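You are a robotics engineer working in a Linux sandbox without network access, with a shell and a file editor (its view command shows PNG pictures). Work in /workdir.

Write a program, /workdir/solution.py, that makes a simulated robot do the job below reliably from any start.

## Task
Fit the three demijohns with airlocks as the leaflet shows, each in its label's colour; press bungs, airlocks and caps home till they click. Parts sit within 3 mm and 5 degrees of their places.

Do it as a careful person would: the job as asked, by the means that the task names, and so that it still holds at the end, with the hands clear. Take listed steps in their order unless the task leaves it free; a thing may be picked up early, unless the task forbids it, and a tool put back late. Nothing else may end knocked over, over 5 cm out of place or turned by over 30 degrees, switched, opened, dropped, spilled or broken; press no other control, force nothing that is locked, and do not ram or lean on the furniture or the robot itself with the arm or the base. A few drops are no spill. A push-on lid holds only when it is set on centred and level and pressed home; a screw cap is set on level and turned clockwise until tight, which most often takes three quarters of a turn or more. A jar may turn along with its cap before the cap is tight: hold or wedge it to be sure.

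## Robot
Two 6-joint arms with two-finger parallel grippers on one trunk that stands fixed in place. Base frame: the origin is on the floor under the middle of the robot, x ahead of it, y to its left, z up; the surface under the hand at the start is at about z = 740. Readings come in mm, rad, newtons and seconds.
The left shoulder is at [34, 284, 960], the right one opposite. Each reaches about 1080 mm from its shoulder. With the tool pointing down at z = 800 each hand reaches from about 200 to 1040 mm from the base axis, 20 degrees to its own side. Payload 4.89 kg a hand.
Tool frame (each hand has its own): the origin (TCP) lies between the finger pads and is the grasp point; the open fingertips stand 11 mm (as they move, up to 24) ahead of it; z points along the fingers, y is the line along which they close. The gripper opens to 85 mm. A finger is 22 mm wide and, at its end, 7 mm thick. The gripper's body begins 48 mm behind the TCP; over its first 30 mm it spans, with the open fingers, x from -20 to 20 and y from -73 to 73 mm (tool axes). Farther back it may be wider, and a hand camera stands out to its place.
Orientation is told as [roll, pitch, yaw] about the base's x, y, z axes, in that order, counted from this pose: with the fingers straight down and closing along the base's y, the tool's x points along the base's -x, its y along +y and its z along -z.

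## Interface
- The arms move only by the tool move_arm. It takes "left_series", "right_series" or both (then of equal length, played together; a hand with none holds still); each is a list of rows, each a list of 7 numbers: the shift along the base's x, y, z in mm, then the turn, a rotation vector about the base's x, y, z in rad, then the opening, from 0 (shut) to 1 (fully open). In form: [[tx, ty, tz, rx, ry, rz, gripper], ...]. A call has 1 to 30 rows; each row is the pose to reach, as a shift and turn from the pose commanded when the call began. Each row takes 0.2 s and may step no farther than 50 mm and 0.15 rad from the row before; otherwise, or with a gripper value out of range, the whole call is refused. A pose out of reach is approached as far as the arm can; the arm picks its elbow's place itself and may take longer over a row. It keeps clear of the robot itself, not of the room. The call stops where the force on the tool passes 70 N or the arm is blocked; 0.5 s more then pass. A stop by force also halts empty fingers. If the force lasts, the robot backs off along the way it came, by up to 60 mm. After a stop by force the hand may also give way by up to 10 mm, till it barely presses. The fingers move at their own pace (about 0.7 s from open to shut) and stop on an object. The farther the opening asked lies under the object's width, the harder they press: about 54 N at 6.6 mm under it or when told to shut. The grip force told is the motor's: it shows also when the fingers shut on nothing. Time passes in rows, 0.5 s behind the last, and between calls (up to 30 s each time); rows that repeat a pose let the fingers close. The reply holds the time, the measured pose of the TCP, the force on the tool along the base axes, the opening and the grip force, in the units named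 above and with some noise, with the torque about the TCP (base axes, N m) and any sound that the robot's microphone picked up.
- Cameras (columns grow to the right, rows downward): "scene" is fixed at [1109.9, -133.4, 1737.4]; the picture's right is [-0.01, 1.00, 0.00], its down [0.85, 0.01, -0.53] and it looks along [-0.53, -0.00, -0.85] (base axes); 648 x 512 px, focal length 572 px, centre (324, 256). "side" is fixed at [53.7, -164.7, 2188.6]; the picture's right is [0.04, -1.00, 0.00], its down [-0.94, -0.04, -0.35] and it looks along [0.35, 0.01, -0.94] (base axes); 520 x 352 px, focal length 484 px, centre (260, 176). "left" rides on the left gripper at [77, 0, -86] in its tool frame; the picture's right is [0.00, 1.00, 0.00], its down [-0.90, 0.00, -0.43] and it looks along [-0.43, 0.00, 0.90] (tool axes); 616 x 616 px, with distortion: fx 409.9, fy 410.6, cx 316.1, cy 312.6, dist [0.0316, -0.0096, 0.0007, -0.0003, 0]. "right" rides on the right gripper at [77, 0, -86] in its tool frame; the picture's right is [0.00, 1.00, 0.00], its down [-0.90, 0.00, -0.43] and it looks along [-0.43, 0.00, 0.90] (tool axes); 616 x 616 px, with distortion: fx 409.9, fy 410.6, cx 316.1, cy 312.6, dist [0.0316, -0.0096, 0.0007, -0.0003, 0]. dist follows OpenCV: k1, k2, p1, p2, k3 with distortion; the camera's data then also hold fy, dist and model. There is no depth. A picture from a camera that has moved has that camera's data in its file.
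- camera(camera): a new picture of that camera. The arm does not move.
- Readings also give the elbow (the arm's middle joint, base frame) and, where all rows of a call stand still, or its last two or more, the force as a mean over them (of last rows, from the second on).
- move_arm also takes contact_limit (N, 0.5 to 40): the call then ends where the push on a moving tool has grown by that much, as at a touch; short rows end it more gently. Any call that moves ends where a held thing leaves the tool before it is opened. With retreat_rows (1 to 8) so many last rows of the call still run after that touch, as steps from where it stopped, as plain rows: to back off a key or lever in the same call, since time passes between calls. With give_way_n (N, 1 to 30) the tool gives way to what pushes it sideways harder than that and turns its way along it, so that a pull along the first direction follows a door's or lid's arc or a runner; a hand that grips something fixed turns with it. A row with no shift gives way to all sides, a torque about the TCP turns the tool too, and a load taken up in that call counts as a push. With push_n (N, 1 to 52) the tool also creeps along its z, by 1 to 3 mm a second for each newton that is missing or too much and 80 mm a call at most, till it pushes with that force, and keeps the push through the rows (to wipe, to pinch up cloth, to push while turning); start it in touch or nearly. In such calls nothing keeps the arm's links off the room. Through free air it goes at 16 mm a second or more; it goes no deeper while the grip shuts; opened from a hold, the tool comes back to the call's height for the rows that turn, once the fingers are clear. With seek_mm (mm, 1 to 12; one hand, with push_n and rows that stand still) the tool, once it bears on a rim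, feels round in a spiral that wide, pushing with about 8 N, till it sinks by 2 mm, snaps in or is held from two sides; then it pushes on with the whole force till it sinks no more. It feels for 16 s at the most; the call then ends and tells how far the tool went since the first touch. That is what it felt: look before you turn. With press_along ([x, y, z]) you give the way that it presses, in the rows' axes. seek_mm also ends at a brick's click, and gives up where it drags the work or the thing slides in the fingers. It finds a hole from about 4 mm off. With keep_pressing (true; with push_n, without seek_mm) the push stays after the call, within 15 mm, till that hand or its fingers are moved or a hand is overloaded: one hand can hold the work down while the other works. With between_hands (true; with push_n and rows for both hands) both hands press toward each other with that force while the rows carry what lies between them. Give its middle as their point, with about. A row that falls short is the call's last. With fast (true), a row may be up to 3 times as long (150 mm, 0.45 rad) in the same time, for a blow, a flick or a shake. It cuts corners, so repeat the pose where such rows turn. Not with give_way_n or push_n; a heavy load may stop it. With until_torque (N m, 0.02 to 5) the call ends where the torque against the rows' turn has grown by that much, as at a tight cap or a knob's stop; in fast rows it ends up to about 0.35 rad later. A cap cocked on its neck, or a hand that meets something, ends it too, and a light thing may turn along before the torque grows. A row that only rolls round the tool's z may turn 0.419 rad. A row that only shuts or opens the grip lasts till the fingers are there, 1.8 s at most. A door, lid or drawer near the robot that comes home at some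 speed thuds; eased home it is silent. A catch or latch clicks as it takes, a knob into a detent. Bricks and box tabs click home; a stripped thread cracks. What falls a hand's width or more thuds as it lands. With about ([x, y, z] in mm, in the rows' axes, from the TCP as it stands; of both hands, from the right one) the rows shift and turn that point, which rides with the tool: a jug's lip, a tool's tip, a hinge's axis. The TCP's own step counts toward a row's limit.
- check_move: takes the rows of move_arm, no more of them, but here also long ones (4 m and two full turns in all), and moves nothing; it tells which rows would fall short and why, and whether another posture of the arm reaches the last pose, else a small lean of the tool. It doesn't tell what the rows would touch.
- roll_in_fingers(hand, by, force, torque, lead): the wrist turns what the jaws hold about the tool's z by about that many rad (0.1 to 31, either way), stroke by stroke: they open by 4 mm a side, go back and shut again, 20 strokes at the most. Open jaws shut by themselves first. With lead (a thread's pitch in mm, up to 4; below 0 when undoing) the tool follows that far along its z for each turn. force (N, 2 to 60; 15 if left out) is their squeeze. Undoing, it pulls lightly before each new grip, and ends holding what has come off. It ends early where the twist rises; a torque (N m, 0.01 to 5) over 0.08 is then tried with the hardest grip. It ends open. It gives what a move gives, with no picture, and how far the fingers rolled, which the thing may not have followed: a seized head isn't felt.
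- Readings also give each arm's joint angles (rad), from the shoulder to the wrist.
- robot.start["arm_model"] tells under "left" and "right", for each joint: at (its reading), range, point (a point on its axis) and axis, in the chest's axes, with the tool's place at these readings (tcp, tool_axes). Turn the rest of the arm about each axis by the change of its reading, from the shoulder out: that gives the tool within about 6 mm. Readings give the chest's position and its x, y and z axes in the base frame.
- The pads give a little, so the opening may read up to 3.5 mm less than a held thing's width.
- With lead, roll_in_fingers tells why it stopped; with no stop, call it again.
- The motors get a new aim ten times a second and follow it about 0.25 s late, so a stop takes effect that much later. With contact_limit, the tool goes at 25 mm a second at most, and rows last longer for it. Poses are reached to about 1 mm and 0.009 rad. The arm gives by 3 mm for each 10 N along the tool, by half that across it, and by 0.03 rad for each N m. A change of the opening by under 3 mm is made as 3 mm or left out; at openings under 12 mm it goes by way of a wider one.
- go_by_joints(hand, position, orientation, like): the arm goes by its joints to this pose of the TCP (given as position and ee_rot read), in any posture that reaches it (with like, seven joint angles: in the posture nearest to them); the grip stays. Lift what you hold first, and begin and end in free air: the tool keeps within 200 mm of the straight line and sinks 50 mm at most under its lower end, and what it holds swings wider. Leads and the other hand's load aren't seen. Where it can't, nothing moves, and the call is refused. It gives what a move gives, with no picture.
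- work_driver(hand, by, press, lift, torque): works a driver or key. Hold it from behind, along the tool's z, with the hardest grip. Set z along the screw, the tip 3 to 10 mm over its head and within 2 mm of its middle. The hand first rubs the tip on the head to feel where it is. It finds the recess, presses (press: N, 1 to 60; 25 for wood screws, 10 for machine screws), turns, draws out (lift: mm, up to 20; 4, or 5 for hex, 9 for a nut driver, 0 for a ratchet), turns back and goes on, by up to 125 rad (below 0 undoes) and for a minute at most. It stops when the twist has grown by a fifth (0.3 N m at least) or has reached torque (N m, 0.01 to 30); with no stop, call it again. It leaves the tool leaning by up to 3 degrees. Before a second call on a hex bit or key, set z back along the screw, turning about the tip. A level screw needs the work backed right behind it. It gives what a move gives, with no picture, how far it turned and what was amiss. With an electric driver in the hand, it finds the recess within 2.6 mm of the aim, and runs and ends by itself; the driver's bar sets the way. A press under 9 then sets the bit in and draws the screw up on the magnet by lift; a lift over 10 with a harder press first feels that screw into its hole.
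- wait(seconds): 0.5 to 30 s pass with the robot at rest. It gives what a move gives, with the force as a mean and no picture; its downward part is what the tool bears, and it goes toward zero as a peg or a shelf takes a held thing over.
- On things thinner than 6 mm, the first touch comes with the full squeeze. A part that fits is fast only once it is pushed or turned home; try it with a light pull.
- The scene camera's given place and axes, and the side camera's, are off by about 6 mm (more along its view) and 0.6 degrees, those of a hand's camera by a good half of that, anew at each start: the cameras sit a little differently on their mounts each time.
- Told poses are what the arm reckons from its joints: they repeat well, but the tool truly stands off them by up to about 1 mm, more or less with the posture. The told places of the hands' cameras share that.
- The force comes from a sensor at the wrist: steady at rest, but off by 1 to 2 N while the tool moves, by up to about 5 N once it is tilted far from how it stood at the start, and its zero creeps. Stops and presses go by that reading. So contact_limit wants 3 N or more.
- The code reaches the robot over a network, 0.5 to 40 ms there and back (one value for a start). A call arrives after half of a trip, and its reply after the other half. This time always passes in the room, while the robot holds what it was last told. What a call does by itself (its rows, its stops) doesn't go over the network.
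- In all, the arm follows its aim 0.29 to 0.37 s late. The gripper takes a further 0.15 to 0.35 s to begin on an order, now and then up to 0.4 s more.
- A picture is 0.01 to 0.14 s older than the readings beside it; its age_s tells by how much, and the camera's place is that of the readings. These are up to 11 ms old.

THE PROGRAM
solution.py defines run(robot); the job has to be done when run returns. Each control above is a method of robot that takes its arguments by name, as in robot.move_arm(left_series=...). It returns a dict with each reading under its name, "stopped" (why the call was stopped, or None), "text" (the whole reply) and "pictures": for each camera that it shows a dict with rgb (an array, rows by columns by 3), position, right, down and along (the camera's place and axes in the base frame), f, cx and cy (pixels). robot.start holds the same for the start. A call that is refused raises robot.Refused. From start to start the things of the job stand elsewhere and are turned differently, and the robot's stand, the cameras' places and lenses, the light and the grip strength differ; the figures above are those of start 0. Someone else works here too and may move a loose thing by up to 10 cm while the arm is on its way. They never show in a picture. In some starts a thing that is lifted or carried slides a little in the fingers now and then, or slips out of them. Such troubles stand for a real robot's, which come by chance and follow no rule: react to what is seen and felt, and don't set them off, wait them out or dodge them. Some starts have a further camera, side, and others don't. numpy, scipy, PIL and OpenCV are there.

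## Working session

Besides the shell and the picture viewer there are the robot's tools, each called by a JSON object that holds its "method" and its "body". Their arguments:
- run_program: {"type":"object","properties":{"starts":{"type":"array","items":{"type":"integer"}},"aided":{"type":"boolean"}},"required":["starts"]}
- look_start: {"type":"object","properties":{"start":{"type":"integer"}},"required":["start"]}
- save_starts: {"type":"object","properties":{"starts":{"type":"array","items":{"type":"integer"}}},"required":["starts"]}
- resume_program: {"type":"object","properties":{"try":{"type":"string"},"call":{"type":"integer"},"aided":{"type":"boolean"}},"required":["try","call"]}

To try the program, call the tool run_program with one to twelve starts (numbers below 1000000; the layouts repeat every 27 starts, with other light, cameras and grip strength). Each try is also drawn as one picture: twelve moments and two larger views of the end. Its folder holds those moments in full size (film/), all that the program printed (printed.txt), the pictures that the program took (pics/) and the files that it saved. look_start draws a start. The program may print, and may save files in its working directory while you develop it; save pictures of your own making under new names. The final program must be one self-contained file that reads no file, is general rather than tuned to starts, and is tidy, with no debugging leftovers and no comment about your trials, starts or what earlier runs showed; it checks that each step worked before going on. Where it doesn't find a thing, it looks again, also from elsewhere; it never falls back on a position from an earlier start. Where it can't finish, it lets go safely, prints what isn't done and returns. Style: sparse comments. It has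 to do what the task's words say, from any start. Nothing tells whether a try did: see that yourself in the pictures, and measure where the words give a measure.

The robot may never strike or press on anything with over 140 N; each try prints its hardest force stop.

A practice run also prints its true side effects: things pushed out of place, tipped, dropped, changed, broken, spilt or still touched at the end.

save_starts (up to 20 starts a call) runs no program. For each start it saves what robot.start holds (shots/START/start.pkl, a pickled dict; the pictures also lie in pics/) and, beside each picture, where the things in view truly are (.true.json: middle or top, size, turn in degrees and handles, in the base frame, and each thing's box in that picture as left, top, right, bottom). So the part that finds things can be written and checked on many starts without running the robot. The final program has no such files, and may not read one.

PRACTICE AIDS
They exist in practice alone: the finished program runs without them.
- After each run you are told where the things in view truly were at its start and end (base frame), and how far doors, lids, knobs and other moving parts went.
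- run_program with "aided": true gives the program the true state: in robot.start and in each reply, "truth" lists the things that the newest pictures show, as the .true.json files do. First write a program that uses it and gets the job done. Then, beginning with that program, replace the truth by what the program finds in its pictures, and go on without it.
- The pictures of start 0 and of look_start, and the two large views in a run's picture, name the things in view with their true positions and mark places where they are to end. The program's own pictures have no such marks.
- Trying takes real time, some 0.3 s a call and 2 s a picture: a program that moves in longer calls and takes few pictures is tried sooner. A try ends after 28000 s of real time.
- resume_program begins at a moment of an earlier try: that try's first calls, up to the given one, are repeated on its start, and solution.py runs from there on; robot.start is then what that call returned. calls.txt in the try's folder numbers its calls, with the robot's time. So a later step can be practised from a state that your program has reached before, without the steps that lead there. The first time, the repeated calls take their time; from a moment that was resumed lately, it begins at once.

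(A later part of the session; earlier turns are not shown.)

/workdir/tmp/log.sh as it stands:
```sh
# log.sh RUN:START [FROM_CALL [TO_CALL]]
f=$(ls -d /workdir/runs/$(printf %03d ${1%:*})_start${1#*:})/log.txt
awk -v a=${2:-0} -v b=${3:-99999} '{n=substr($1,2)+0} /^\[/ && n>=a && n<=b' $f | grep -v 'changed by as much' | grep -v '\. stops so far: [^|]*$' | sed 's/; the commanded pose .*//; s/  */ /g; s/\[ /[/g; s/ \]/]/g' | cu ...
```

```bash
cd /workdir; awk '/===== collar blue/,/===== collar (red|yellow)|===== bung/' runs/023_start103/log.txt | cut -c1-220 | head -90
```

```text
[50 p20 135s] ===== collar blue real 309 in robot 89
[53 p21 171s] grasp left [766.2 198.3 764.1] hover [-18.3  18.3 131.6] z [ 1.8 -1.8 -9.7] x [ 6.8 -6.8  2.6] gap 39 held [-5.   0.  17.4] fit 
[55 p22 177s] at grasp 0.72/236 1.0 [765.9 198.7 746. ] 
[60 p23 186s] hold 0.76/230 moved [-0.7  1.   0. ] -0.0deg  w 53.1 30.3
[60 p23 186s] stand left 0.78/354 [ 670.6 -139.2] 0.0
[61 p23 188s] seat left [ 671.7 -260.8  916.3] hover [ 0.  13.  76.3] z [ 0.  -2.6 -9.7] x [-0.  -9.7  2.6] gap 25 held [-6.3  1.  17.2]  
[63 p24 191s] hold 0.76/228 moved [-0.  0. -0.] -0.0deg  w 53.1 30.6
[63 p24 191s] mouth left 0.61/166 [ 670.6 -139.2] 0.0
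[63 p24 191s] aimed off [-0.  -0.2 28.5]
[64 p24 192s]    . stopped in row 6 (left hand): the force on the tool changed by as much as was asked; the commanded pose now lies on the row's line, as far along as the tool got
[64 p24 192s] descended 1.0 20.7 22.0  F [-0.7, -0.2, 1.0] w 53.1 29.8
[66 p25 194s] hold 0.75/230 moved [-0.1  0.   0.1] -0.0deg  w 53.1 29.7
[66 p25 194s] mouth left 0.65/163 [ 670.4 -139.2] 0.0
[66 p25 194s] aimed off [ 0.5  0.2 28.4]
[67 p25 196s]    . stopped in row 6 (left hand): the force on the tool changed by as much as was asked; the commanded pose now lies on the row's line, as far along as the tool got
[67 p25 196s] descended 1.0 20.9 22.0  F [-0.6, -0.1, 0.6] w 53.1 30.4
[69 p26 197s] hold 0.74/230 moved [0. 0. 0.] -0.0deg  w 53.1 30.3
[69 p26 197s] mouth left 0.68/162 [ 670.5 -138.9] 0.0
[71 p26 199s] aimed off [-0.2  0.1 24.4]
[72 p26 201s]    . stopped in row 5 (left hand): the force on the tool changed by as much as was asked; the commanded pose now lies on the row's line, as far along as the tool got
[72 p26 201s] descended 1.0 20.6 22.0  F [0.1, 0.2, 0.2] w 53.1 31.2
[74 p27 202s] hold 0.80/230 moved [ 0.2  0.  -0.5] 1.8deg  w 53.1 30.1
[74 p27 202s] mouth left 0.67/160 [ 670.5 -139. ] 0.0
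[75 p27 203s] aimed off [-0.4  0.1 24.8]
[76 p27 205s]    . stopped in row 8 (left hand): the force on the tool changed by as much as was asked; the commanded pose now lies on the row's line, as far along as the tool got
[76 p27 205s] descended 1.0 11.6 22.0  F [-0.9, -0.3, 0.0] w 52.7 29.9
[77 p27 207s] !!! Trying again: the blue collar does not go in
[79 p28 208s] hold 0.78/229 moved [ 0. -0.  0.] 0.0deg  w 52.7 30.2
[79 p28 208s] stand left 0.75/181 [ 670.3 -139. ] 0.0
[81 p29 212s] hold 0.78/228 moved [ 0.   0.1 -0. ] -0.0deg  w 52.7 29.6
[81 p29 212s] stand left 0.77/326 [ 670.7 -139.2] 0.1
[82 p29 214s] seat left [ 672.8 -260.6  915.7] hover [-5.7  9.9 76.7] z [ 1.1 -2.  -9.7] x [ 4.9 -8.4  2.3] gap 25 held [-6.2  1.  16.8]  
[84 p30 216s] hold 0.77/228 moved [-0.1 -0.   0. ] -0.0deg  w 52.7 29.9
[84 p30 216s] mouth left 0.63/166 [ 670.3 -139. ] 0.1
[86 p30 219s] aimed off [-0.  -0.5 24.7]
[87 p30 220s]    . stopped in row 5 (left hand): the force on the tool changed by as much as was asked; the commanded pose now lies on the row's line, as far along as the tool got
[87 p30 220s] descended 1.0 21.1 22.0  F [-0.3, -0.4, 0.1] w 52.7 30.2
[89 p31 222s] hold 0.78/228 moved [ 0.  0. -0.] -0.0deg  w 52.7 29.7
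[89 p31 222s] mouth left 0.72/158 [ 670.3 -138.9] 0.1
[90 p31 223s] aimed off [ 0.2 -0.4 25. ]
[91 p31 224s]    . stopped in row 5 (left hand): the force on the tool changed by as much as was asked; the commanded pose now lies on the row's line, as far along as the tool got
[91 p31 224s] descended 1.0 21.0 22.0  F [-0.5, -0.5, 0.3] w 52.7 30.0
[93 p32 226s] hold 0.77/228 moved [-0. -0.  0.] -0.0deg  w 52.7 30.0
[93 p32 226s] mouth left 0.66/159 [ 670.4 -139. ] 0.1
[95 p32 228s] aimed off [ 1.  -0.1 25.2]
[96 p32 229s]    . stopped in row 5 (left hand): the force on the tool changed by as much as was asked; the commanded pose now lies on the row's line, as far along as the tool got
[96 p32 229s] descended 1.0 20.5 22.0  F [-0.6, -0.1, 0.1] w 52.7 30.1
[98 p33 230s] hold 0.77/228 moved [ 0.  -0.  -0.1] 0.0deg  w 52.7 30.0
[98 p33 230s] mouth left 0.67/162 [ 670.4 -139.1] 0.1
[99 p33 232s] aimed off [ 0.1 -0.1 24.4]
[100 p33 233s]    . stopped in row 4 (left hand): the force on the tool changed by as much as was asked; the commanded pose now lies on the row's line, as far along as the tool got
[100 p33 233s] descended 1.0 21.0 22.0  F [-0.1, -0.4, 0.6] w 52.7 29.7
[101 p33 234s] !!! Trying again: the blue collar does not go in
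[103 p34 236s] hold 0.76/229 moved [0.  0.1 0. ] -0.0deg  w 52.7 30.0
[103 p34 236s] stand left 0.75/200 [ 670.8 -138.9] -0.1
[107 p35 249s] hold 0.72/228 moved [ 0.  -0.1 -0. ] 0.0deg  w 52.7 29.8
[107 p35 249s] stand left 0.83/375 [ 670.8 -139.3] -0.0
[108 p35 251s] seat left [ 673.2 -259.5  915.6] hover [-9.9  5.7 76.7] z [ 2.  -1.1 -9.7] x [ 8.4 -4.9  2.3] gap 25 held [-6.2  1.  16.7]  
[110 p36 254s] hold 0.76/228 moved [-0.2 -0.  -0. ] -0.0deg  w 52.5 21.5
[110 p36 254s] mouth left 0.68/166 [ 670.5 -139.2] -0.0
[111 p36 255s] aimed off [ 0.1  0.2 25.1]
[112 p36 257s]    . stopped in row 5 (left hand): the force on the tool changed by as much as was asked; the commanded pose now lies on the row's line, as far along as the tool got
[112 p36 257s] descended 1.0 20.0 22.0  F [-2.5, -1.5, -0.6] w 52.5 21.9
[114 p37 258s] hold 0.73/229 moved [-0. -0.  0.] -0.0deg  w 52.5 21.6
[114 p37 258s] mouth left 0.67/161 [ 670.6 -139.3] -0.0
[116 p37 261s] aimed off [ 0.5  0.5 25.4]
[117 p37 262s]    . stopped in row 5 (left hand): the force on the tool changed by as much as was asked; the commanded pose now lies on the row's line, as far along as the tool got
[117 p37 262s] descended 1.0 21.0 22.0  F [-0.4, -1.3, 0.1] w 52.5 22.3
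[119 p38 263s] hold 0.74/229 moved [ 0. -0. -0.] -0.0deg  w 52.5 21.9
[119 p38 263s] mouth left 0.66/164 [ 670.5 -139.2] -0.0
[120 p38 265s] aimed off [ 0.1 -0.4 25.2]
[121 p38 266s]    . stopped in row 5 (left hand): the force on the tool changed by as much as was asked; the commanded pose now lies on the row's line, as far along as the tool got
[121 p38 266s] descended 1.0 20.9 22.0  F [-1.6, -2.0, 1.3] w 52.5 21.7
[123 p39 267s] hold 0.75/229 moved [-0.  0.  0.] -0.0deg  w 52.5 21.8
[123 p39 267s] mouth left 0.66/160 [ 670.3 -139.2] -0.0
[124 p39 269s] aimed off [ 0.1  0.4 24.4]
[125 p39 270s]    . stopped in row 4 (left hand): the force on the tool changed by as much as was asked; the commanded pose now lies on the row's line, as far along as the tool got
[125 p39 270s] descended 1.0 21.0 22.0  F [-0.1, -1.2, 0.0] w 52.5 22.1
[126 p39 271s] !!! Trying again: the blue collar does not go in
[128 p40 273s] hold 0.74/229 moved [ 0.1  0.  -0.1] -0.0deg  w 52.5 22.2
[128 p40 273s] stand left 0.75/246 [ 670.5 -139.1] -0.0
[130 p41 275s] hold 0.73/228 moved [ 0.1 -0.  -0.1] -0.0deg  w 52.5 21.7
[130 p41 275s] stand left 0.80/469 [ 670.8 -139.1] 0.1
[131 p41 279s] seat left [ 673.3 -258.2  915.5] hover [-11.5  -0.   76.7] z [ 2.3  0.  -9.7] x [ 9.7 -0.   2.3] gap 25 held [-6.3  1.  16.5]  
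[133 p42 282s] hold 0.69/228 moved [-0.2 -0.   0.1] 0.0deg  w 52.5 22.0
[133 p42 282s] mouth left 0.68/167 [ 670.4 -139. ] 0.1
[134 p42 283s] aimed off [-0.4 -0.1 25.4]
[135 p42 285s]    . stopped in row 7 (left hand): the force on the tool changed by as much as was asked; the commanded pose now lies on the row's line, as far along as the tool got
[135 p42 285s] descended 1.0 14.8 22.0  F [-1.6, -2.0, -0.4] w 52.5 22.0
[137 p43 286s] hold 0.70/228 moved [ 0.  0. -0.] -0.0deg  w 52.5 21.9
```

```bash
cd /workdir; bash tmp/log.sh 23:103 236 325 | grep -v "mouth\|aimed" ; echo ...; bash tmp/log.sh 23:103 530 630 | grep -v "mouth\|aimed"; cat tmp/pics.py; python tmp/pics.py 23:103 22 24 27 36
```

```text
[236 p69 414s] hold 0.74/228 moved [-0. 0. 0.] -0.0deg w 52.5 21.6
[239 p69 418s] descended 1.0 14.6 22.0 F [-0.4, -0.5, -0.3] w 52.5 21.6
[240 p69 419s] !!! Trying again: the blue collar does not go in
[242 p70 421s] hold 0.74/228 moved [0. 0. 0.] -0.0deg w 52.5 22.2
[242 p70 421s] stand left 0.73/194 [670.6 -139.2] -0.0
[244 p71 426s] hold 0.74/229 moved [0.1 -0. -0.1] -0.0deg w 52.5 22.0
[245 p71 428s] lay left [277. -1.6 763.4] hover [-5.7 9.9 78.7] z [1.1 -2. -9.7] x [4.9 -8.4 2.3] gap 38 held [-6.3 1. 16.4] 
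[255 p73 455s] grasp right [275.9 0.6 762.6] hover [0. 0.4 105.] z [-0. -0.1 -10.] x [-8.7 5. -0.] gap 42 held [0. 0. 16.4] fit 
[257 p74 460s] at grasp 0.85/235 1.0 [275.7 1. 746.1] 
[262 p75 468s] hold 0.73/223 moved [-0.7 0.7 0.8] 0.0deg w 52.1 20.5
[262 p75 468s] stand right 0.79/379 [669.5 -139.] 0.0
[263 p75 472s] seat right [668.9 -259.4 915.8] hover [0.2 -0.1 78.] z [-0. 0. -10.] x [-8.7 5. 0.] gap 26 held [-0.4 0.7 17.8] 
[265 p76 474s] hold 0.74/225 moved [-0.1 -0. 0.1] -0.0deg w 52.1 20.5
[266 p76 478s] descended 1.0 -0.5 22.0 F [-0.5, 1.2, 1.3] w 52.1 20.8
[270 p77 482s] ===== collar yellow real 714 in robot 451
[274 p79 490s] stand right 0.73/127 [666.6 -139.4] -1.3
[276 p80 500s] stand right 0.84/41 [672.8 -140.1] -0.6
[281 p82 514s] stand left 0.91/152 [671.3 -138.7] 0.3
[286 p84 530s] grasp left [397.1 3. 761.9] hover [0. 0. 105.] z [0. 0. -10.] x [-0. -10. 0.] gap 23 held [0. 0. 15.9] fit 
[288 p85 535s] at grasp 0.87/236 0.95 [396.9 2.9 746.] 
[293 p86 543s] hold 0.83/225 moved [0.1 0.9 -0.2] -0.0deg w 52.7 25.1
[293 p86 543s] stand left 0.77/434 [670.6 -139.5] 0.1
[294 p86 546s] seat left [671.5 -139.7 913.2] hover [0. 0. 78.] z [0. -0. -10.] x [-0. -10. 0.] gap 24 held [-0.2 0.9 15.2] 
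[296 p87 548s] hold 0.83/225 moved [-0.1 0. 0.1] -0.0deg w 52.7 25.6
[297 p87 550s] descended 1.0 21.4 22.0 F [-0.7, 0.7, 0.4] w 52.7 25.4
[299 p88 551s] hold 0.82/223 moved [0.2 -0. -0.4] -0.0deg w 52.7 25.3
[301 p88 556s] descended 1.0 0.5 22.0 F [-0.8, -0.3, 0.8] w 52.7 25.0
[305 p89 560s] ===== collar red real 799 in robot 517
[307 p90 563s] stand left 0.74/198 [670. -139.7] -0.2
[308 p90 566s] grasp left [788.4 -66.5 761.9] hover [0. 0. 195.] z [0. 0. -10.] x [7.1 -7.1 0.] gap 13 held [0. 0. 15.9] fit 
[310 p91 574s] at grasp 0.88/235 0.95 [788.2 -66.5 746.] 
[315 p92 584s] hold 0.84/226 moved [-0.2 0.9 -0.5] -0.0deg w 53.5 29.7
[315 p92 584s] stand left 0.72/347 [670.7 -139.3] 0.1
[316 p92 586s] seat left [670.7 -20.3 913.8] hover [0.1 0.1 78.] z [-0. -0. -10.] x [-8.7 -5. 0.] gap 24 held [-0.4 0.9 15.8] 
[318 p93 588s] hold 0.84/226 moved [-0.1 -0. 0.] -0.0deg w 53.5 29.8
[320 p93 592s] descended 1.0 0.3 22.0 F [0.1, -0.1, 1.3] w 53.5 29.5
[324 p94 597s] ===== bung blue real 836 in robot 549
...
[531 p137 1014s] stand right 0.71/294 [670. -139.4] -0.2
[532 p137 1016s] grasp right [785.8 -269.6 768.1] hover [42.1 42.1 257.2] z [-1.8 -1.8 -9.7] x [-6.8 -6.8 2.6] gap 18 held [-5. 0. 16.8] fit 
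[534 p138 1027s] at grasp 0.82/185 0.99 [786.1 -269.6 750.5] 
[539 p139 1036s] hold 0.67/179 moved [-0.5 0.7 1.3] 0.0deg w 44.7 54.2
[539 p139 1036s] stand right 0.82/379 [669.7 -139.4] 0.0
[540 p139 1038s] seat right [670. -260.1 994.1] hover [9.3 9.3 74.3] z [-1.9 -1.9 -9.7] x [-6.8 -6.8 2.6] gap 37 held [-5.1 0.7 17.8] 
[542 p140 1040s] hold 0.64/178 moved [0. -0. -0.] -0.0deg w 44.7 54.1
[544 p141 1042s] hold 0.62/179 moved [-0. 0. 0.] -0.0deg w 44.7 53.8
[546 p141 1045s] descended 1.0 5.8 7.0 F [-0.1, 0.6, 2.0] w 44.7 53.8
[548 p141 1049s] . heard: snap
[548 p141 1049s] pushed -2.4 click F [3.4, 4.2, 4.0] w 44.7 54.0
[551 p141 1054s] ===== cap yellow real 1306 in robot 987
[554 p142 1059s] grasp right [603.9 -604.3 768.1] hover [12.8 12.8 102.6] z [-1.8 -1.8 -9.7] x [-6.8 -6.8 2.6] gap 34 held [-5. 0. 16.8] fit 
[556 p143 1064s] at grasp 0.80/186 0.99 [604. -603.9 750.5] 
[561 p144 1074s] hold 0.70/179 moved [0.5 0.7 1.7] 0.0deg w 44.7 51.8
[561 p144 1074s] stand right 0.76/735 [670.2 -139.9] -0.3
[562 p144 1076s] seat right [670.7 -140.3 994.6] hover [9. 9. 74.4] z [-1.8 -1.8 -9.7] x [-6.8 -6.8 2.5] gap 38 held [-4.8 0.7 18.5] 
[564 p145 1078s] hold 0.72/179 moved [-0.1 -0. 0.1] -0.0deg w 44.7 52.0
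[566 p146 1079s] hold 0.71/179 moved [0.1 0. -0.1] 0.0deg w 44.7 51.9
[567 p146 1082s] descended 1.0 6.0 7.0 F [-0.6, 0.3, 1.8] w 44.7 51.5
[569 p146 1086s] pushed 0.0 F [1.0, 0.4, 4.1] w 44.7 52.1
[574 p147 1093s] stand right 0.59/1106 [669.6 -140.2] -0.1
[577 p147 1100s] touched 1.0 6.4 F [-0.6, 1.0, 2.1] w 23.5 0.1
[578 p147 1102s] . heard: snap | stopped in row 5 (right hand): the force on the tool passed its limit at 85 N (the readings are from after the stop)
[578 p147 1102s] pressed 0.0 click F [-2.7, 0.6, 4.6] w 23.5 0.3
[580 p147 1104s] ===== cap red real 1366 in robot 1046
[583 p148 1110s] grasp right [393.9 -295.2 765.8] hover [0. 0. 105.] z [0. 0. -10.] x [-9.7 -2.6 0.] gap 43 held [0. 0. 15.3] fit 
[585 p149 1115s] at grasp 0.90/190 0.93 [393.6 -295.4 750.5] 
[590 p150 1123s] hold 0.85/185 moved [-0.8 0.7 1.1] -0.0deg w 45.6 53.2
[590 p150 1123s] stand right 0.74/697 [669.8 -139.5] 0.0
[591 p150 1125s] seat right [669.4 -20.3 991.6] hover [-0.2 -0.1 76.] z [0. 0. -10.] x [-9.7 -2.6 -0.] gap 36 held [-0.4 0.7 16.1] 
[593 p151 1128s] hold 0.84/185 moved [-0. -0. 0.] -0.0deg w 45.6 54.5
[594 p151 1131s] descended 1.0 0.4 7.0 F [-0.8, 0.2, 2.6] w 45.6 53.9
[595 p151 1132s] . heard: snap
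[596 p151 1134s] pushed -5.1 click F [1.1, 2.4, 4.3] w 45.1 53.9
[601 p152 1142s] stand right 0.69/797 [669.7 -139.3] -0.3
[602 p152 1144s] straight blue cap 0.64/189 off [-1. -1.9 0.] bare 0.85/253 [669.7 -138.] 0.1 
[604 p153 1146s] stand right 0.67/1165 [669.8 -139.7] -0.1
[605 p153 1147s] straight yellow cap 0.74/190 off [0.3 -0.9 0.] bare 0.88/370 [669.8 -138.6] 0.0 
[607 p154 1149s] stand right 0.74/775 [669.8 -139.1] 0.0
[608 p154 1150s] straight red cap 0.72/190 off [0. 0.1 0.] bare 0.91/298 [669.8 -139.3] 0.0 
[608 p154 1150s] ===== cap blue real 1420 in robot 1096
[610 p155 1152s] stand right 0.71/803 [669.5 -139.3] -0.2
[613 p155 1160s] touched 1.0 0.3 F [-0.4, -0.2, 2.3] w 24.4 0.1
[615 p155 1164s] pressed 0.2 F [1.1, 2.4, 3.9] w 21.2 0.0
[616 p155 1165s] . stopped in row 3 (right hand): the held thing left the tool
[620 p156 1169s] stand right 0.74/797 [669.8 -139.3] 0.0
[621 p156 1170s] straight blue cap 0.75/190 off [-0.2 -1.3 0.] bare 0.89/288 [669.8 -138.] 0.1 
[622 p156 1174s] !!! All three demijohns are fitted.
[622 p156 1174s] !!! calls 622 pics 156 clock 1174 real 1445 in robot 1120
# pics.py RUN:START n n n (picture numbers as in the log)
import sys,glob,os,cv2,numpy as np
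r,s=sys.argv[1].split(':'); d="/workdir/runs/%03d_start%s"%(int(r),s)
F=[f for f in sorted(glob.glob(d+'/pics/*.png'),key=lambda f:int(os.path.basename(f).split('_')[0])) if not os.path.basename(f).startswith('000')]
sz=int(os.environ.get('SZ',500)); L=[]
for n in sys.argv[2:]:
    im=cv2.resize(cv2.imread(F[int(n)-1]),(sz,sz),interpolation=cv2.INTER_AREA); cv2.putText(im,n,(5,20),0,.7,(0,255,0),2); L.append(im)
c=min(len(L),int(os.environ.get('COLS',3)))
while len(L)%c: L.append(L[0]*0)
cv2.imwrite('/workdir/tmp/a.jpg',np.vstack([np.hstack(L[i:i+c]) for i in range(0,len(L),c)]),[1,92])
```

View /workdir/tmp/a.jpg

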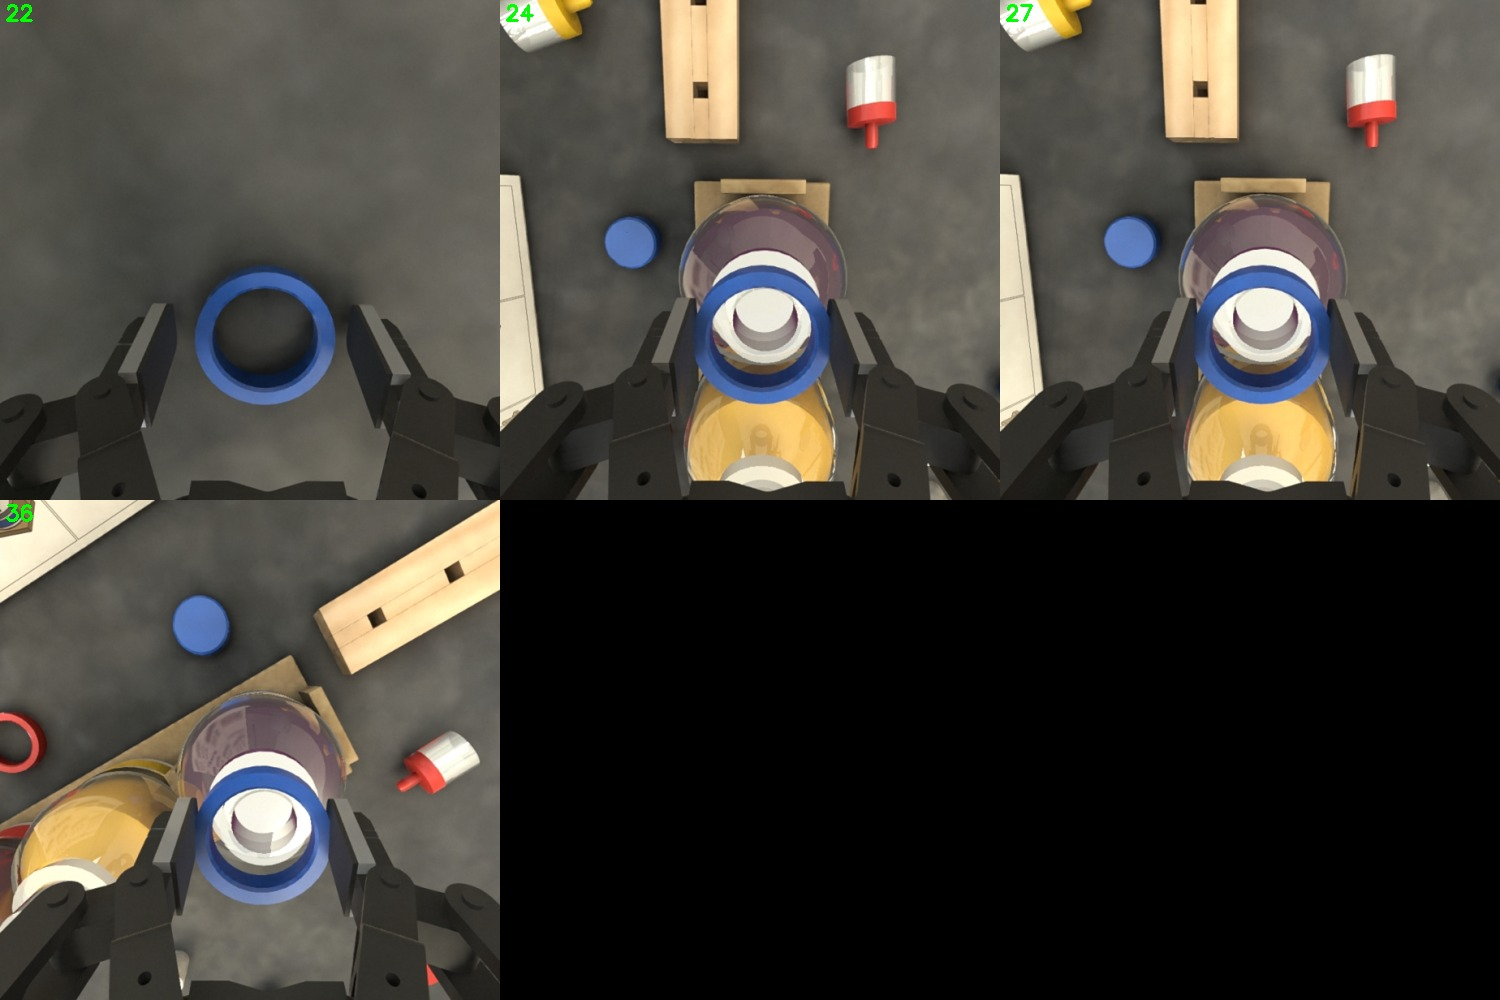

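```bash
cd /workdir; grep -h "calibrated" runs/023_start*/log.txt | cut -c1-120; echo; for r in 019 020 021 022 023; do echo -n "$r: "; cat runs/${r}_start*/log.txt | grep "descended" | awk '{k=$7; ok=($6<(k==22?4:k==28?9:100)); if(k==22||k==28){n[k]++; if(!ok) b[k]++}} END{for(k in n) printf "%s: %d/%d  ",k,b[k],n[k]; print ""}'; done; bash tmp/log.sh 23:100 228 415 | grep -v "stand \|mouth\|relief"
```

```text
[28 p12 76s] calibrated right [ 4.  -2.6 -0.2] [-1.4  2.9  5.9] (25,)
[39 p16 104s] calibrated left [-2.8  0.8  7.1] [ 1.3 -0.9  0.1] (26,)
[29 p12 73s] calibrated right [-5.   4.7  4.2] [-1.6  2.   4.2] (36,)
[40 p16 102s] calibrated left [ 0.4  2.  -1.8] [-0.3  2.  -1.9] (21,)
[28 p12 72s] calibrated right [-3.6  0.  -3.4] [ 0.7  3.5 -0.8] (38,)
[39 p16 101s] calibrated left [-0.3  0.6  5.9] [-1.3 -0.1  1.1] (15,)
[39 p16 108s] calibrated right [ 1.2  3.6 -1.1] [-0.7 -2.  -2.2] (45,)
[50 p20 135s] calibrated left [-2.7 -2.1 -6. ] [-0.   2.1 -4.5] (19,)
[31 p13 79s] calibrated right [-1.1  0.   4.8] [ 2.4 -1.4 -0.1] (39,)
[42 p17 107s] calibrated left [ 4.2 -0.1 -4.6] [-1.5 -1.8  2.6] (19,)
[29 p12 72s] calibrated left [ 1.2 -0.1 -5.3] [-0.3 -3.3  4.3] (19,)
[38 p16 94s] calibrated right [-1.  -1.8  2.7] [ 4.1 -1.4 -2.3] (35,)
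[35 p13 88s] calibrated right [-0.8  3.7  5.9] [ 0.2  0.9 -1.9] (42,)
[46 p17 114s] calibrated left [ 1.6 -1.9  1.6] [ 2.8 -0.6 -1.2] (18,)
[28 p12 78s] calibrated right [ 0.   1.9 -2.8] [-2.6  4.5  1.5] (33,)
[39 p16 105s] calibrated left [ 5.5 -0.6  1.3] [ 2.   2.9 -2.8] (16,)
[43 p17 117s] calibrated right [4.4 1.8 7.2] [-1.5  2.  -0.8] (43,)
[54 p21 146s] calibrated left [ 0.5 -1.4 -6. ] [-2.9 -2.4 -0.1] (18,)
[38 p16 87s] calibrated left [ 3.2  2.4 -6.2] [ 0.7 -2.7 -2.4] (25,)
[47 p20 110s] calibrated right [-0.8 -5.9 -1.9] [ 4.4 -0.8  0.7] (39,)

019: 
020: 28.0: 0/12  22.0: 1/25  
021: 28.0: 0/18  22.0: 2/32  
022: 28.0: 0/29  22.0: 1/31  
023: 28.0: 0/29  22.0: 33/63  
[228 p55 521s] ===== airlock yellow real 708 in robot 448
[231 p56 528s] grasp right [660.9 -166.1 768.4] hover [-3.9 59.4 257.2] z [0.2 -2.6 -9.7] x [0.6 -9.6 2.6] gap 39 held [12. 0. 12.9] fit 
[233 p57 540s] at grasp 0.84/175 0.8 [662. -180.9 759.] 
[238 p58 551s] hold 0.82/177 moved [-0.6 -0.1 0.4] -0.0deg w 37.6 49.3
[239 p58 553s] seat right [811.9 -190.4 956.7] hover [-183.5 -0. 75.4] z [9.7 0. -2.6] x [-2.6 0. -9.7] gap 27 held [11.7 -0.1 13.2] 
[241 p59 561s] hold 0.83/178 moved [0. -0. -0.] -0.0deg w 37.6 49.6
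[242 p59 562s] aimed off [-0.3 0.4 22.6]
[243 p59 564s] descended 1.0 13.1 20.0 F [-1.7, 0.7, -0.1] w 37.6 49.2
[245 p59 568s] pushed 0.4 F [-3.5, 1.1, 2.8] w 37.6 49.5
[253 p60 585s] touched 0.0 -2.9 F [-1.1, 0.5, 2.6] w 24.5 0.0
[253 p60 585s] pressed -2.9 F [-1.1, 0.5, 2.6] w 24.5 0.0
[255 p60 588s] !!! Trying again: the yellow airlock is not home
[301 p80 703s] !!! Trying again: the yellow airlock is not on the table
[308 p82 724s] touched 0.0 -2.8 F [-0.6, -0.4, 2.4] w 24.5 0.1
[308 p82 724s] pressed -2.8 F [-0.6, -0.4, 2.4] w 24.5 0.1
[310 p82 727s] !!! Trying again: the yellow airlock is not home
[352 p100 832s] !!! Trying again: the yellow airlock is not on the table
[359 p102 854s] touched 0.0 -3.0 F [-1.5, 0.4, 2.6] w 23.6 0.1
[359 p102 854s] pressed -3.0 F [-1.5, 0.4, 2.6] w 23.6 0.1
[361 p102 857s] !!! Trying again: the yellow airlock is not home
[403 p119 955s] !!! Trying again: the yellow airlock is not on the table
[410 p121 976s] touched 1.0 -2.8 F [-1.8, 0.1, 1.5] w 23.6 0.2
[411 p121 978s] . heard: snap
[412 p121 980s] pressed -4.0 click F [-2.0, 0.3, 4.7] w 23.6 0.5
[414 p121 982s] ===== airlock red real 1114 in robot 780cat: 'runs/019_start*/log.txt': No such file or directory
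```

```bash
cd /workdir; awk '/===== bung red/,/===== airlock/' runs/023_start106/log.txt | grep -v 'changed by as much' | sed 's/  */ /g' | cut -c1-200 | head -90
```

```text
[163 p44 379s] ===== bung red real 504 in robot 307
[165 p45 382s] stand right 1.00/60 [ 720.6 -189.5] 0.0
[166 p45 384s] grasp right [835.2 0.5 777.9] hover [ -0.3 -348.8 209.4] z [ 0. 0. -10.] x [-9.7 2.6 0. ] gap 28 held [ 0. 0. 23.9] fit 
[168 p46 402s] at grasp 0.82/151 1.0 [834.9 0.8 754. ] 
[171 p46 406s] . stopped in row 4 (right hand): the held thing left the tool; the commanded pose is now the measured one
[171 p46 406s] !!! Trying again: the red bung is not in the fingers
[173 p47 412s] stand right 0.91/97 [ 720.4 -188.5] 0.1
[173 p47 412s] !!! Trying again: there is no free grasp of the red bung
[174 p48 412s] stand right 0.89/97 [ 720.4 -188.6] 0.1
[178 p49 448s] stand left 0.70/41 [ 715. -183.6] -1.1
[179 p49 459s] grasp left [797.6 -51.3 780.1] hover [ 0.2 214.7 142.3] z [-2.2 -1.3 -9.7] x [ 8.4 4.8 -2.6] gap 5 held [ 6. 0. 25.4] fit 
[181 p50 470s] at grasp 0.25/154 0.86 [793.3 -49.4 754. ] 
[181 p50 470s] !!! Trying again: the red bung is not between the fingers
[183 p51 483s] stand left 0.54/34 [ 713.2 -193.6] -1.2
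[185 p52 488s] stand left 0.73/239 [ 719.6 -190.6] 0.0
[187 p53 500s] stand left 0.63/471 [ 718.4 -193.8] 0.1
[190 p54 513s] stand left 0.72/596 [ 719.7 -191.5] -0.0
[192 p55 521s] stand left 0.70/591 [ 719.5 -192.8] -0.0
[194 p56 526s] stand left 0.76/576 [ 719.7 -191.4] -0.1
[196 p57 532s] stand left 0.76/470 [ 719.7 -191. ] 0.1
[198 p58 545s] stand left 0.66/612 [ 719.6 -191.4] 0.1
[198 p58 545s] !!! Trying again: things keep changing
[199 p59 545s] stand left 0.64/612 [ 719.5 -191.3] 0.1
[202 p60 565s] stand left 0.75/307 [ 717.9 -192.5] 0.0
[204 p61 570s] stand left 0.61/296 [ 718.3 -192.9] 1.0
[206 p62 576s] stand left 0.74/301 [ 718.3 -193.2] 1.0
[209 p63 588s] stand left 0.84/70 [ 719.6 -192. ] 0.3
[212 p64 600s] stand left 0.64/353 [ 717.6 -193.6] -0.0
[213 p64 606s] grasp left [796.9 -24.3 785.5] hover [-18.1 104. 204.9] z [ 0.9 -5.2 -8.5] x [10. 0.4 0.8] gap 8 held [-6. 0. 25.4] fit 
[215 p65 617s] at grasp 0.43/139 0.88 [792.5 -39.3 759. ] 
[215 p65 617s] !!! Trying again: the red bung is not between the fingers
[217 p66 628s] stand left 0.62/376 [ 718. -192.7] 0.9
[220 p67 642s] stand left 0.81/50 [ 720.6 -191.4] 0.2
[223 p68 656s] stand right 0.55/244 [ 720.3 -189.9] -0.2
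[226 p69 667s] stand right 0.64/290 [ 721.4 -188.2] 0.2
[231 p70 686s] stand left 0.61/95 [ 718.5 -193.5] 0.5
[232 p70 690s] grasp left [795.6 -29.7 785.1] hover [ -0.6 187.8 128.9] z [-3.5 -3.6 -8.7] x [ 8.9 1.6 -4.2] gap 7 held [ 6. 0. 25.4] fit 
[234 p71 701s] at grasp 0.21/159 0.9 [791.9 -38.2 756.8] 
[234 p71 701s] !!! Trying again: the red bung is not between the fingers
[236 p72 712s] stand left 0.52/52 [ 718.3 -182. ] 0.6
[238 p73 718s] stand left 0.75/242 [ 719.7 -190.9] -0.0
[240 p74 725s] stand left 0.57/598 [ 718.3 -191.4] -0.1
[241 p74 730s] grasp left [796. -18.4 789.9] hover [ 0. 0. 205.] z [-2.9 -6.2 -7.3] x [ 9.3 -0.1 -3.6] gap 7 held [ 6. 0. 25.4] fit 
[243 p75 739s] at grasp 0.22/149 0.81 [799.6 -38.7 768.1] 
[243 p75 739s] !!! Trying again: the red bung is not between the fingers
[245 p76 750s] stand left 0.56/594 [ 718.5 -191.3] -0.1
[247 p77 756s] stand left 0.71/241 [ 719.7 -191. ] 0.1
[249 p78 762s] stand left 0.51/425 [ 719.1 -193.6] 0.3
[252 p79 772s] stand left 0.74/449 [ 719.7 -191.4] 0.0
[256 p80 793s] stand right 0.67/400 [ 720.1 -189.5] 0.5
[260 p81 815s] stand left 0.82/55 [ 720.4 -185.9] 0.2
[261 p81 825s] grasp left [794.5 -37.8 780.9] hover [ -1.6 196.8 133.4] z [-3.2 -2.7 -9.1] x [-6.9 -5.8 4.2] gap 4 held [-9. 0. 25.4] fit 
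[263 p82 836s] at grasp 0.31/126 0.75 [793.6 -38.5 754. ] 
[263 p82 836s] !!! Trying again: the red bung is not between the fingers
[265 p83 848s] stand left 0.66/255 [ 720.3 -190.4] 0.3
[267 p84 852s] stand left 0.83/97 [ 720.4 -189.8] 0.2
[267 p84 852s] relief red cap 0.172 dist 428 
[269 p85 858s] stand left 0.80/212 [ 720.1 -190.3] -0.1
[273 p86 869s] stand right 0.87/35 [ 721. -192.] 0.1
[280 p89 888s] stand right 0.75/420 [ 719.9 -189.1] -0.5
[284 p90 911s] stand left 0.67/42 [ 714.7 -182.7] -1.0
[287 p91 921s] stand left 0.68/228 [ 720.2 -189.1] -0.0
[289 p92 934s] stand left 0.82/63 [ 720.8 -185.3] 0.4
[291 p93 941s] stand left 0.62/242 [ 720.1 -190.9] 0.2
[291 p93 941s] !!! Trying again: there is no free grasp of the red bung
[292 p94 941s] stand left 0.60/241 [ 720. -190.9] 0.2
[292 p94 941s] back red bung
[292 p94 941s] ===== airlock blue real 1155 in robot 668
```

```bash
cd /workdir; python tmp/pics.py 23:106 47 50 65 71 75 82; cat tmp/v6.py
```

```text
# v6.py RUN,name,pic,pic.. : detection of a stray in recorded pictures
exec(open('/workdir/tmp/replay.py').read())
note=lambda *a:None
L=[]
for arg in sys.argv[1:]:
  run,name,*pics=arg.split(','); seen=set(); col,kind=name.split('_')
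  for s in states(run):
    if str(s['pic']) not in pics or s['pic'] in seen: continue
    seen.add(s['pic'])
    pic,t,st,lo=restore(s); t0=time.time()
    F=find_parts(pic,st.solids(),{col:[k for k in STEPS if (k=='float')==(col=='white') and ((col,k) not in st.fitted or k==kind)]},[],{f'{col} {kind}'})
    T=[t for t in s['truth'] if t['name'].endswith(kind) and (kind=='float' or t['name'].startswith(col)) and t['centre'][2]<800]
    for tp in T:
        c=np.array(tp['centre'],float); n=[p for p in F if norm(p.centre-c)<30]
        if tp['tilt']==0 and kind=='float' and n and not n[0].upset and not n[0].propped: continue
        _print(run,s['pic'],f'd{norm(c-pic.eye):.0f}',c,'tilt',tp['tilt'],*[f"-> {p} {p.score:.2f}/{refine_resting(pic,p,st.solids()).support:.2f} err {p.centre-c} tilt {np.degrees(angle_between(p.axis,Z)):.0f} {'P'*p.propped}" for p in n],f'{time.time()-t0:.1f}s')
        if pic.shows(c[None],[]).all():
            sc=2; im=draw(pic,n,sc=sc); h=int(55*410/norm(c-pic.eye)); im=cv2.resize(crop(pic,im,c,h,sc),(260,260),interpolation=cv2.INTER_AREA); cv2.putText(im,f"{run} {s['pic']}",(4,16),0,.5,(255,255,255),1); L.append(im)
if L: montage(L,min(6,len(L)))
```

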